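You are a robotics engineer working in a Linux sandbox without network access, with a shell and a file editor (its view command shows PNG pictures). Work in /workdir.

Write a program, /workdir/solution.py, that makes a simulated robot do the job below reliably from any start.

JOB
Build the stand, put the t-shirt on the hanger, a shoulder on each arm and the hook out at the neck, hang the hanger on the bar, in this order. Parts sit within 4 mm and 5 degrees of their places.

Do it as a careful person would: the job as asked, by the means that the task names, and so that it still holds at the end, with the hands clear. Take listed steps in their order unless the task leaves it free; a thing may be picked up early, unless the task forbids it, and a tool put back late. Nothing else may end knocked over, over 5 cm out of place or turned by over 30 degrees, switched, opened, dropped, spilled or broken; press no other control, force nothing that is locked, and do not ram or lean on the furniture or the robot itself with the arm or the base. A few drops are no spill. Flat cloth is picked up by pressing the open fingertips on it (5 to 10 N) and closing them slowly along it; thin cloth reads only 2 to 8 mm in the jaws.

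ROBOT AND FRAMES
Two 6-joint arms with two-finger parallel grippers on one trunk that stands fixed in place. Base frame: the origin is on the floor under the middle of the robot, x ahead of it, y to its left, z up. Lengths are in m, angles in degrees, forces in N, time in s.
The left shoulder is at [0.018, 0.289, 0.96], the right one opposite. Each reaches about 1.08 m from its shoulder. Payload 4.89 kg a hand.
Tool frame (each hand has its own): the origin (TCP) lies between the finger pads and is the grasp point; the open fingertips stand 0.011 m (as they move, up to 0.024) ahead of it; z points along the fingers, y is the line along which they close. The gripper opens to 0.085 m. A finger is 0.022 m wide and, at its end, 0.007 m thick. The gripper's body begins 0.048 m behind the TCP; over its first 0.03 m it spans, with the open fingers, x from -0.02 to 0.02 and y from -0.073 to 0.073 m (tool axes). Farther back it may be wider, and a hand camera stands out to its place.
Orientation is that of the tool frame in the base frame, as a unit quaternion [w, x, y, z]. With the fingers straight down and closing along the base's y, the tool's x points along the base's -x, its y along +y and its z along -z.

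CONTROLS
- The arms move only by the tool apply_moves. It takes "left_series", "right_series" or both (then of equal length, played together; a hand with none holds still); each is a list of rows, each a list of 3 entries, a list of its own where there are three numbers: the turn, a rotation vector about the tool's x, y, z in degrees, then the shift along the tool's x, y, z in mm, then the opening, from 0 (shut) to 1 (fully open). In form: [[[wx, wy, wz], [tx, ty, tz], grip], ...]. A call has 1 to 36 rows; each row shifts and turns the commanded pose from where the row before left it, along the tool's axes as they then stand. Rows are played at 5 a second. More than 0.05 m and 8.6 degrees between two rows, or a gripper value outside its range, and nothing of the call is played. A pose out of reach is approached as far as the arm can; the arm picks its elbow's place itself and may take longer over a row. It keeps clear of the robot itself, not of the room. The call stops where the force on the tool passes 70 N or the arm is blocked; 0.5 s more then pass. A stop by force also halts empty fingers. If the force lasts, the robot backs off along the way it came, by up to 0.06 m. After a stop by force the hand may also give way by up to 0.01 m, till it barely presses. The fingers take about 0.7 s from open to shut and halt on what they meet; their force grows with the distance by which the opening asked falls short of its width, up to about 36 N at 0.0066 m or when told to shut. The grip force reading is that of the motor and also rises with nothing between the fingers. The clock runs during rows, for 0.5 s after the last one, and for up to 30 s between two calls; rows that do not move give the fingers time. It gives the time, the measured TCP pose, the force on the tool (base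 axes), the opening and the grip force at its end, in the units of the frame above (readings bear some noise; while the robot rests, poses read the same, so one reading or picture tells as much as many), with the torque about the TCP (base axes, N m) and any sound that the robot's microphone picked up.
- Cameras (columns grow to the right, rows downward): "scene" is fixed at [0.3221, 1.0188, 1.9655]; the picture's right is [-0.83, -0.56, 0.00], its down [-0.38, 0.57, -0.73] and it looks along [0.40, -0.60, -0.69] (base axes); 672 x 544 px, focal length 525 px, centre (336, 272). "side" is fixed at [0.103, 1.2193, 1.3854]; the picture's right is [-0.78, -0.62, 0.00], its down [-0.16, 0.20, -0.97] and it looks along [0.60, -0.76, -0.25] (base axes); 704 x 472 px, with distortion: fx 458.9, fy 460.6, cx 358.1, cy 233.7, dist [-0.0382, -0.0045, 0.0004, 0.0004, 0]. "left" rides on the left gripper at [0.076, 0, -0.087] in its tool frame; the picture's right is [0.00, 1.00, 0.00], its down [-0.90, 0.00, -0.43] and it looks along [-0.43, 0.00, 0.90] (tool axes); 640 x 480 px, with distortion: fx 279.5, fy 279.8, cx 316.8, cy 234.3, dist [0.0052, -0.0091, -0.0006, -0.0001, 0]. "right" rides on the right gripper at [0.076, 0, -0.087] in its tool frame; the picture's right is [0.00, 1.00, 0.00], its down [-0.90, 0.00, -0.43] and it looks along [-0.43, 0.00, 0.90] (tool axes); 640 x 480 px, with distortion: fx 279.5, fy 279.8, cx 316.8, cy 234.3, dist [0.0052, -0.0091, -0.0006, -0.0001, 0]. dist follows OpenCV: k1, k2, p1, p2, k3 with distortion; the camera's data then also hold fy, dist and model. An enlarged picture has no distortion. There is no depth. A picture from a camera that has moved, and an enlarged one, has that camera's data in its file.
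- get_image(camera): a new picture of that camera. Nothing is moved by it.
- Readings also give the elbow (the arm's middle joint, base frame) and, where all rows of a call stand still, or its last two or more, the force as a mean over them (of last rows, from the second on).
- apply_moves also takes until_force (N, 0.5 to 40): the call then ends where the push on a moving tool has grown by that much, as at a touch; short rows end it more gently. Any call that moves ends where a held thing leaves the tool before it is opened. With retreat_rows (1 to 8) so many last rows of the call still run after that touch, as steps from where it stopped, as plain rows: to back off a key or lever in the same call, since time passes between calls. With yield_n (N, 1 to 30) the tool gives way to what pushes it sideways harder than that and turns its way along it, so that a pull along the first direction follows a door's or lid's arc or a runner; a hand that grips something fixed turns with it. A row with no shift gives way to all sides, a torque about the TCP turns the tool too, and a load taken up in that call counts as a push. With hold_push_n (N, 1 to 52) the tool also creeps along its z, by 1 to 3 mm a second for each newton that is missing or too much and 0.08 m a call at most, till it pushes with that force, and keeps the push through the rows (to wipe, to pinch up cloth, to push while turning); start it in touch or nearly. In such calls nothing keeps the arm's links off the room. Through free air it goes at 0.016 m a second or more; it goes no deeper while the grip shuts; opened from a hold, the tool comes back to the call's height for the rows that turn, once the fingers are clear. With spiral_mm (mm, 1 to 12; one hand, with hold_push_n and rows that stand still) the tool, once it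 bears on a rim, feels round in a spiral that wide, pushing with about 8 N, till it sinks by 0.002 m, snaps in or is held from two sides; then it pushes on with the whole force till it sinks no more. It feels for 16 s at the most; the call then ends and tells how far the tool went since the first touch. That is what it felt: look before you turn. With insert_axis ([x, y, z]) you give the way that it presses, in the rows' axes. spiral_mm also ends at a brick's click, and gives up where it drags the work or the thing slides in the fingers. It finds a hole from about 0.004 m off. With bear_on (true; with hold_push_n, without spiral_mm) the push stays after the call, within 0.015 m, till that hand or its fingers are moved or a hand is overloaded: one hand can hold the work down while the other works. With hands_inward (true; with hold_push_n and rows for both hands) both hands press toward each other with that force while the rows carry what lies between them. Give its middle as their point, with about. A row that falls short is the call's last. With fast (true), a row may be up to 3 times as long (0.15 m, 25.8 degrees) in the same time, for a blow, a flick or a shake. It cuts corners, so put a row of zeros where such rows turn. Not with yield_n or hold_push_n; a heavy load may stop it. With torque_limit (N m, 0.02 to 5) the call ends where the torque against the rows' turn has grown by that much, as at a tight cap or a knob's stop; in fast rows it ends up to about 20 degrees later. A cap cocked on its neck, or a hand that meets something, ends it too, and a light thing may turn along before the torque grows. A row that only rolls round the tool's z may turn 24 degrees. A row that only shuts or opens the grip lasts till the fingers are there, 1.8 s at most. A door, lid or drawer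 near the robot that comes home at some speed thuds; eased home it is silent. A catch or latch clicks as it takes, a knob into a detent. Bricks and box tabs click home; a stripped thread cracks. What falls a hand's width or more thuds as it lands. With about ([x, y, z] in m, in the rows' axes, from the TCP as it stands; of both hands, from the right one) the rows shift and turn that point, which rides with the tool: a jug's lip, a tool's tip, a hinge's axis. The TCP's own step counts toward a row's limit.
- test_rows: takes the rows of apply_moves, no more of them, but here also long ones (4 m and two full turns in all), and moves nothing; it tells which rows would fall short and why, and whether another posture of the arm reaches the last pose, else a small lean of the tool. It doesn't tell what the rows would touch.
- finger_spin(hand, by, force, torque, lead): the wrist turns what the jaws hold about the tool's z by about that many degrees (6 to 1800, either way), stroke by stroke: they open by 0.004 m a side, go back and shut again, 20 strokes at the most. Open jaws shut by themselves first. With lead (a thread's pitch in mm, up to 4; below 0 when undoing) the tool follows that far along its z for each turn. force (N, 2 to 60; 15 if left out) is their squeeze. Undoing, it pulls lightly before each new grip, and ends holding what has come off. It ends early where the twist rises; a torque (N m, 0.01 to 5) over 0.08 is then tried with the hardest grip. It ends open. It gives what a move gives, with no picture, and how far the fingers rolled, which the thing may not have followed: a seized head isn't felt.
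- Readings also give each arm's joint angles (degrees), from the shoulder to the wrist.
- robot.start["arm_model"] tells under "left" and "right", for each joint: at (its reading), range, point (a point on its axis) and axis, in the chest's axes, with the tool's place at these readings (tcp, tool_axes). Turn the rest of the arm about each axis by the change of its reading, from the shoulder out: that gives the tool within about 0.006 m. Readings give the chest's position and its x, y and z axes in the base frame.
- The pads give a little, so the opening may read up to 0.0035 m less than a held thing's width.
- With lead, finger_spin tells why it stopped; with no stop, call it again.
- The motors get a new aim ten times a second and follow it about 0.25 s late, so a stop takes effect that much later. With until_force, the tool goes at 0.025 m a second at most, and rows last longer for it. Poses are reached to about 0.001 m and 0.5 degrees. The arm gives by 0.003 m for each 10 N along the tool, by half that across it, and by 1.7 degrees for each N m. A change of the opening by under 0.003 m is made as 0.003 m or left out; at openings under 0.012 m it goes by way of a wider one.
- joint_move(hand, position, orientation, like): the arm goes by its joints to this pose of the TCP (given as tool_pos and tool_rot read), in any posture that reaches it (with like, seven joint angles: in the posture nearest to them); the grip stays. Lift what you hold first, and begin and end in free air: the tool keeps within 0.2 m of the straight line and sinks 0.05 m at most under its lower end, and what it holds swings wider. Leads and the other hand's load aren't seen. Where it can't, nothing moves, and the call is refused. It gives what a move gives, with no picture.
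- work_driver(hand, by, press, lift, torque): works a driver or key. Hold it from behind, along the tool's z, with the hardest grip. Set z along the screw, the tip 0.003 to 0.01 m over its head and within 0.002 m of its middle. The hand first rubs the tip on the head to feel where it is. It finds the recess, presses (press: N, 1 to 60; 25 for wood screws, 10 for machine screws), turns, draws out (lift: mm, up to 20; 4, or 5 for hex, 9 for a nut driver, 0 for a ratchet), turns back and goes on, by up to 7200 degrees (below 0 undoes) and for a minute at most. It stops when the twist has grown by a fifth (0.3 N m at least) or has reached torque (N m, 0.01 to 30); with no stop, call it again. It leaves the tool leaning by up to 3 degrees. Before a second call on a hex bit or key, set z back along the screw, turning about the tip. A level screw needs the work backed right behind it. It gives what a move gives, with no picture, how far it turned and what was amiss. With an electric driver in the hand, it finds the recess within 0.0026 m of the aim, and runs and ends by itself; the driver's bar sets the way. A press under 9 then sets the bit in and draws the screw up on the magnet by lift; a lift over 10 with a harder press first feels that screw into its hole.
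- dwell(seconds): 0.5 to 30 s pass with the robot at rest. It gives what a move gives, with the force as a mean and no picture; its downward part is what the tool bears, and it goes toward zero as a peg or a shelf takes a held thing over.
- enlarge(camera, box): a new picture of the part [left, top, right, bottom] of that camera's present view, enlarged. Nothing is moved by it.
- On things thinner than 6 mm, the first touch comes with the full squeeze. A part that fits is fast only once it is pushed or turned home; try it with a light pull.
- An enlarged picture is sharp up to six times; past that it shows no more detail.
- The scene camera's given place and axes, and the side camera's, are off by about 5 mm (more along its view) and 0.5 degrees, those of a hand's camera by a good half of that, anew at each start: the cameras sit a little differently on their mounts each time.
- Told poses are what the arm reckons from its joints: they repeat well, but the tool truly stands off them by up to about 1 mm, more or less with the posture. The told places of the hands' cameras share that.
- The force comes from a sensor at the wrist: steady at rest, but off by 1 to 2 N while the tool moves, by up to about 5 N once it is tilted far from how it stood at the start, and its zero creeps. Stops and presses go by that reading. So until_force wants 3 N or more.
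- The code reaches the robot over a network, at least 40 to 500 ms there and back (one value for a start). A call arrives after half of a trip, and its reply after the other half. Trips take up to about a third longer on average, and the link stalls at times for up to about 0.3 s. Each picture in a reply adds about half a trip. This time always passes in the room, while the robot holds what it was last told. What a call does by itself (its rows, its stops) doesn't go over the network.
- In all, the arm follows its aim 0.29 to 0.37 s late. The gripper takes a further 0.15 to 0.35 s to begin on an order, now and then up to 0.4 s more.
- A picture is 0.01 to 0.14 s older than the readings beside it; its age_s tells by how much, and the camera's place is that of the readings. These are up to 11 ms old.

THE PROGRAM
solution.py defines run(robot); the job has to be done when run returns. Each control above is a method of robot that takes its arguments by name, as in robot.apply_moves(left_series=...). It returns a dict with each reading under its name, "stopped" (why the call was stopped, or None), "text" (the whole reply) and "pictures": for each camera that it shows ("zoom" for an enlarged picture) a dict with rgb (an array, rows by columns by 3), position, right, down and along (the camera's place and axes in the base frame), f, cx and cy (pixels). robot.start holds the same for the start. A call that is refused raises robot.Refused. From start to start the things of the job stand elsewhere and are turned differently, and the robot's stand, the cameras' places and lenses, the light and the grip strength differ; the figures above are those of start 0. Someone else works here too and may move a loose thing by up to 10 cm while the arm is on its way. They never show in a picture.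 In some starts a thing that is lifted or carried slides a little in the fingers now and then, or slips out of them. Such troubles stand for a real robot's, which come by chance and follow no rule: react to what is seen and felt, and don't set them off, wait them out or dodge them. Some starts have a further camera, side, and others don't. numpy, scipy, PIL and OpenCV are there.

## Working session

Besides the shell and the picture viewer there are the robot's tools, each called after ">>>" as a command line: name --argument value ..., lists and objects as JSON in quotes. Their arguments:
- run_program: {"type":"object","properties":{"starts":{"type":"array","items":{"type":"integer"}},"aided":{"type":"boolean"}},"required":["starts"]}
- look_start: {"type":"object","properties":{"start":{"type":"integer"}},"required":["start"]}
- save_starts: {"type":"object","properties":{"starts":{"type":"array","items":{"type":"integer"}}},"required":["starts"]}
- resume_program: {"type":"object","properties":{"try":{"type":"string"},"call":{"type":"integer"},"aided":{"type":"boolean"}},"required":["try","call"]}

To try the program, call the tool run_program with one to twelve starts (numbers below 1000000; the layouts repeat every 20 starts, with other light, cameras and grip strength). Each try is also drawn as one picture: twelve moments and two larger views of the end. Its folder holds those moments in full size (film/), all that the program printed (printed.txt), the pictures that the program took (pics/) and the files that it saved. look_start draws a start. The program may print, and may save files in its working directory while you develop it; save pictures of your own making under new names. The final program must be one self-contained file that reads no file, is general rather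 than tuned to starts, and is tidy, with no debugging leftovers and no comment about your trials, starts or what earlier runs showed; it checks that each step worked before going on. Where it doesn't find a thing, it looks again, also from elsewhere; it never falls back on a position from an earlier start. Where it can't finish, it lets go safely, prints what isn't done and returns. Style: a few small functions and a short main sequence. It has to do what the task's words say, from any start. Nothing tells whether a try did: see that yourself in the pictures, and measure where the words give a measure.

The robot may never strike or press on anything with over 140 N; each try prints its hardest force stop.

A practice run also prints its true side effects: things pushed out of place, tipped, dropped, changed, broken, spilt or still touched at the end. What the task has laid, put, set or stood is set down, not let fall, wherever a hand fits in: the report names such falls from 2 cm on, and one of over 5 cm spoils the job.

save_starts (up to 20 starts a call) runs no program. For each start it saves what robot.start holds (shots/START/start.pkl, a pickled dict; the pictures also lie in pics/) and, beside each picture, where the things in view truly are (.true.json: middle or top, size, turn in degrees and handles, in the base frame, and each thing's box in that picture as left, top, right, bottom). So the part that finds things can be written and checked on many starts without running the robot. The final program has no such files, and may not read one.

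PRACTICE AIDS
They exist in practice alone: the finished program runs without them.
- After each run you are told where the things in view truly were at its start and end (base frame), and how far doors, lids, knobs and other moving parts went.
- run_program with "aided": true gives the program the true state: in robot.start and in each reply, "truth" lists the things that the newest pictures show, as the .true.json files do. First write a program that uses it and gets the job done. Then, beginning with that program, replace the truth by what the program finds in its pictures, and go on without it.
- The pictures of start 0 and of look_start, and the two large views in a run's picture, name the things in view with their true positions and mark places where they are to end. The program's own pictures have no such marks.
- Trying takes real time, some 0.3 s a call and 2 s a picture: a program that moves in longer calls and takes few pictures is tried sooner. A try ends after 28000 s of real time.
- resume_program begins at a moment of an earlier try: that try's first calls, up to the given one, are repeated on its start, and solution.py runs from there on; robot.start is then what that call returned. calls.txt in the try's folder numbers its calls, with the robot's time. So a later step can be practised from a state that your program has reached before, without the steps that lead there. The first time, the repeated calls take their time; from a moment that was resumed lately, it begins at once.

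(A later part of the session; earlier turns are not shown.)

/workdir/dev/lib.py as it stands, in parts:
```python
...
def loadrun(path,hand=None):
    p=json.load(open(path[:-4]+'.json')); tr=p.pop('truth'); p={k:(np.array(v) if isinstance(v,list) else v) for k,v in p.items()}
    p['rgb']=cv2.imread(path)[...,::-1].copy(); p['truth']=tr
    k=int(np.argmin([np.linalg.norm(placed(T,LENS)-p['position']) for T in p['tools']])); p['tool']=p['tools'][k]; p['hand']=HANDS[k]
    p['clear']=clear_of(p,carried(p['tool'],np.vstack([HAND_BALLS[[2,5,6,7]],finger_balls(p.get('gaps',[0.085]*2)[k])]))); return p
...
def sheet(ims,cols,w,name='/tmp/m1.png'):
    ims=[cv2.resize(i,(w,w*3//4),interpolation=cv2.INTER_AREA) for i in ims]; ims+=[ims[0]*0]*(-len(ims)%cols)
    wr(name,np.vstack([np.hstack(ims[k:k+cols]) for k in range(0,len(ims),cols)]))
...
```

```bash
cd /workdir && cut -c11-250 runs/026_start10/log.txt | grep -v thud | tail -9; cat > /tmp/a.py <<'E'
exec(open('/workdir/dev/lib.py').read())
ims=[]
for n in (10,11,18,1):
  for f in ('e_right','f_right','f_scene','h_scene'):
    im=(255*(loadrun(f'runs/026_start{n}/{f}.png')['rgb']/255.)**0.6).astype(np.uint8)
    ims.append((im[::-1,::-1] if 'right' in f else im).copy())
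sheet(ims,4,480)
E
python3 /tmp/a.py
```

```text
t=153.8] mouth gaps 0.0512 0.0015 F [ 1.2 -0.1 -3. ] neckR [-17,0,20] sl ['215,224,-73', '192,29,-74', '178,-87,-74', '144,269,-47'] 
t=173.0] pick left hanger 1.00 err [-1,-0,1] y-96 t90 gap 0.0069 #3:83
t=173.0] measured [2.8,-0.0,-2.8] [ 0.      0.9456 -0.    ] lean 14 #4:81
t=185.0] e gaps 0.0064 0.0015 F [ 1.1 -0.1 -2.8] neckR [-17,1,19] tcp [-248,50,-175] FL [ 0.3524 -0.2975  0.536 ] TL [ 0.0947 -0.0099 -0.0323] hanger [-3,-0,2] tilt 90 dyaw 3 neckH [-261,50,-152] sl ['-388,-24,-313', '-466,4,36'] 
t=188.2] f gaps 0.0064 0.0015 F [ 1.6  0.  -3.3] neckR [-18,-0,20] tcp [-81,44,-128] FL [ 1.1703 -1.1049  0.7613] TL [ 0.1091 -0.0305 -0.1318] hanger [-4,0,2] tilt 90 dyaw 2 neckH [-100,45,-109] sl ['-182,-28,-298', '-345,-1,22'] 
t=191.4] h gaps 0.0064 0.0015 F [ 1.5 -0.1 -2.4] neckR [-17,4,19] tcp [61,36,-151] FL [ 0.7648 -0.601   0.6197] TL [ 0.0577 -0.0201 -0.0408] hanger [-4,-1,2] tilt 90 dyaw 2 neckH [38,37,-139] sl ['88,-29,-283', '-231,-1,-116'] 
t=195.5] i gaps 0.0064 0.0015 F [ 1.4  1.  -4. ] neckR [-17,3,20] tcp [162,-3,-146] FL [-0.2645 -1.3021  0.353 ] TL [ 0.0181 -0.0102  0.058 ] hanger [-4,-0,2] tilt 89 dyaw 3 neckH [136,-1,-142] sl ['89,-83,-282', '-151,-71,-72'] 
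t=198.1] j gaps 0.0064 0.0015 F [-0.3  1.8 -4.4] neckR [-14,8,17] tcp [203,-4,-130] FL [-0.3583 -1.3976  0.4104] TL [0.0142 0.0102 0.0714] hanger [-4,0,2] tilt 90 dyaw 2 neckH [183,-4,-142] sl ['86,-85,-282', '-101,-71,-68'] 
t=198.1] !! GAVE UP Failed('the hanger did not go into the neck') 
```

View /tmp/m1.png

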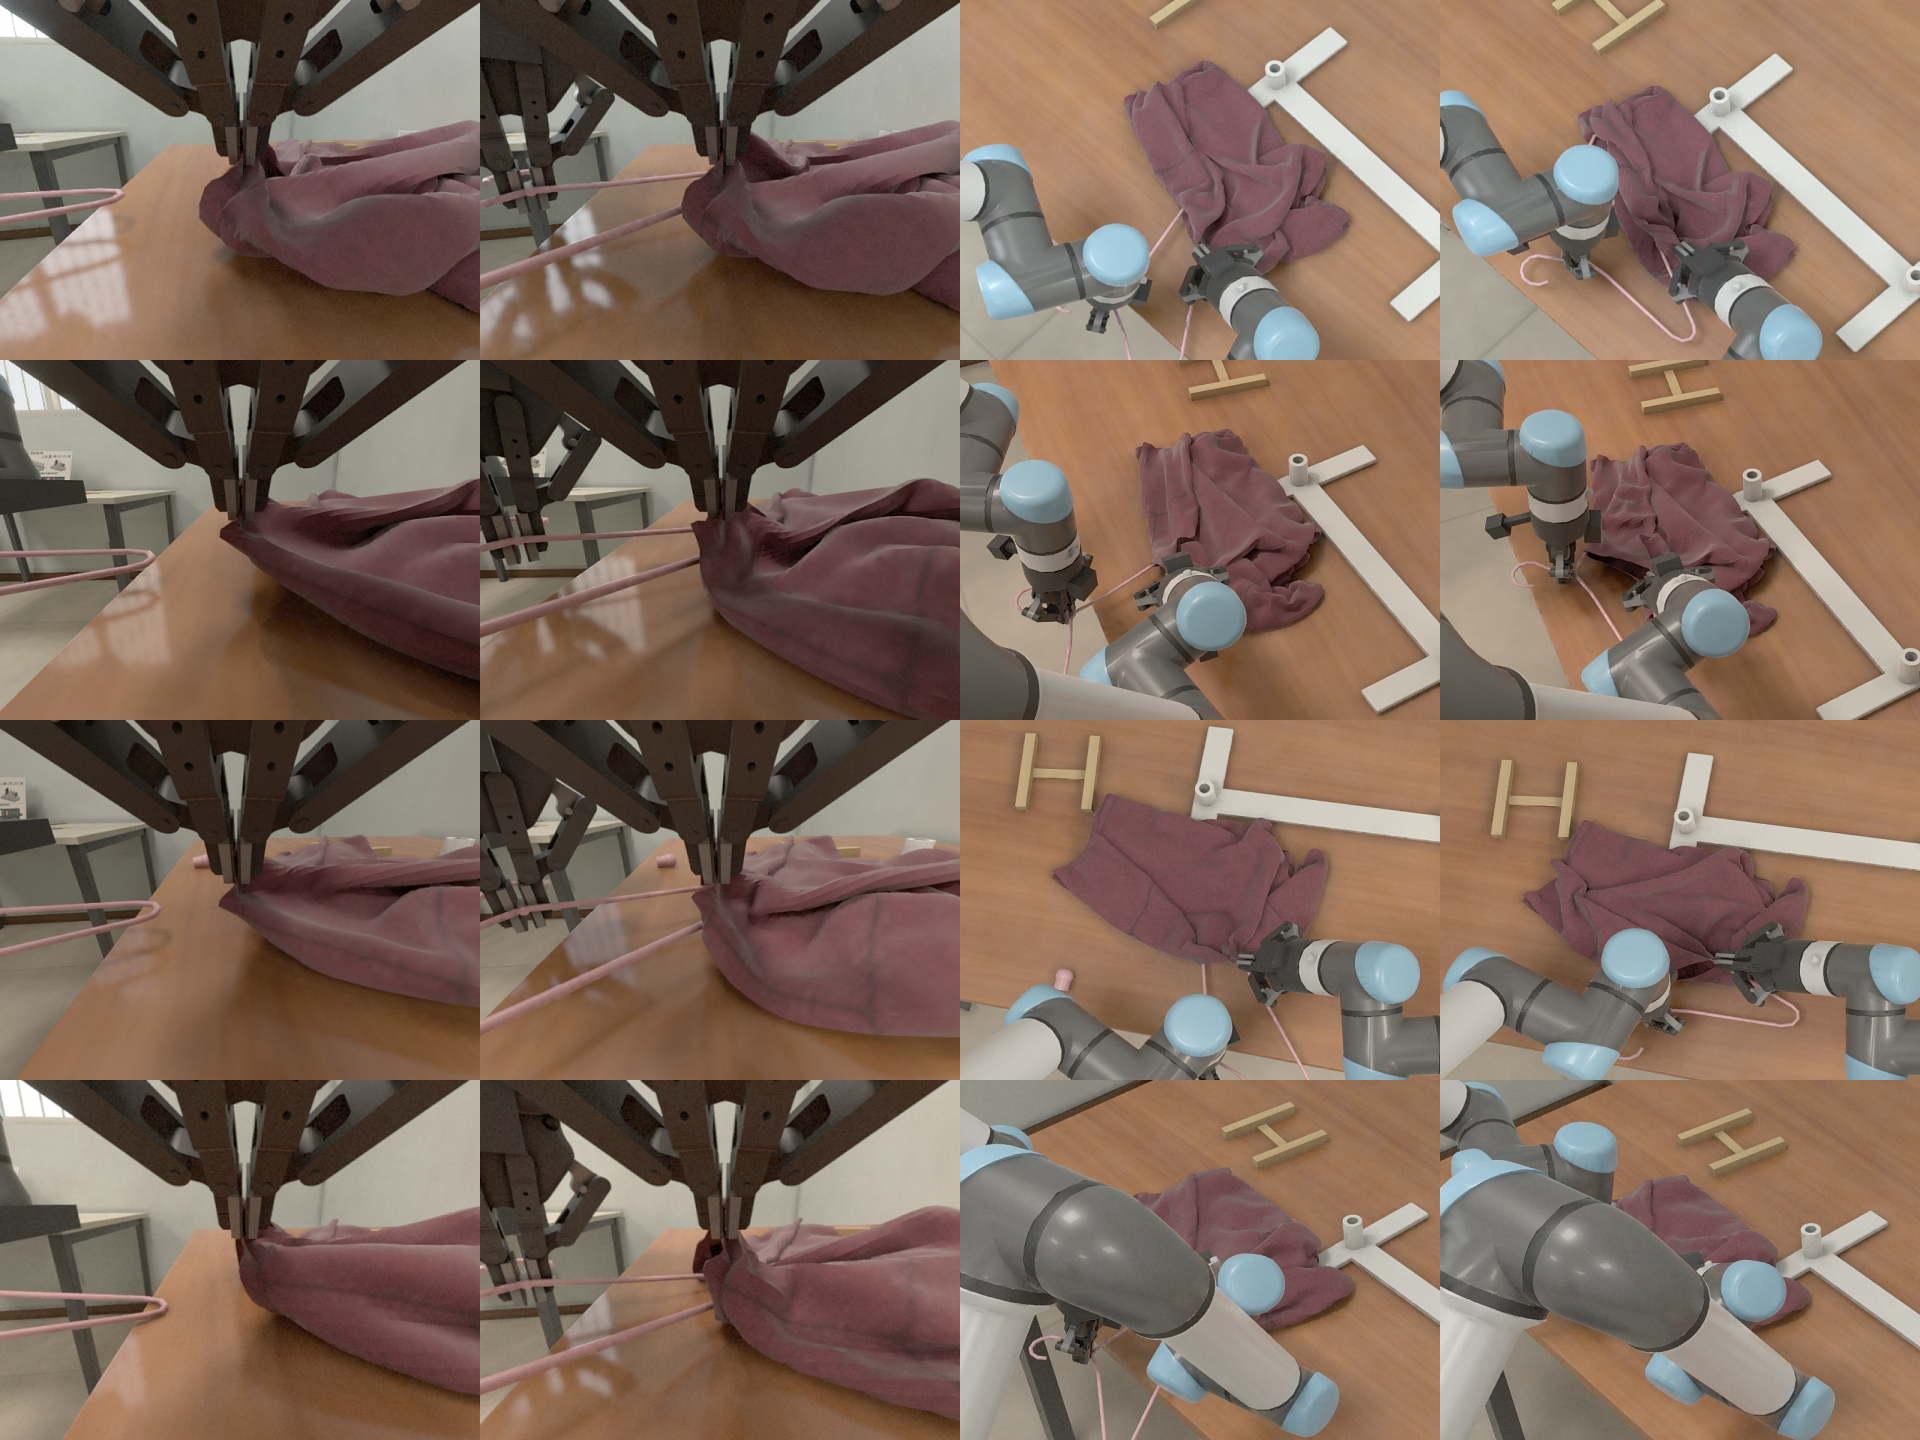

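```bash
cd /workdir && cat > /tmp/a.py <<'E'
exec(open('/workdir/dev/lib.py').read())
ims=[]
for n in (11,18,12):
  for f in ('r_left','q_right','z_left'):
    im=(255*(loadrun(f'runs/026_start{n}/{f}.png')['rgb']/255.)**0.6).astype(np.uint8)
    ims.append((im[::-1,::-1] if f!='r_left' else im).copy())
sheet(ims,3,600)
E
python3 /tmp/a.py
```

```text
(no output)
```

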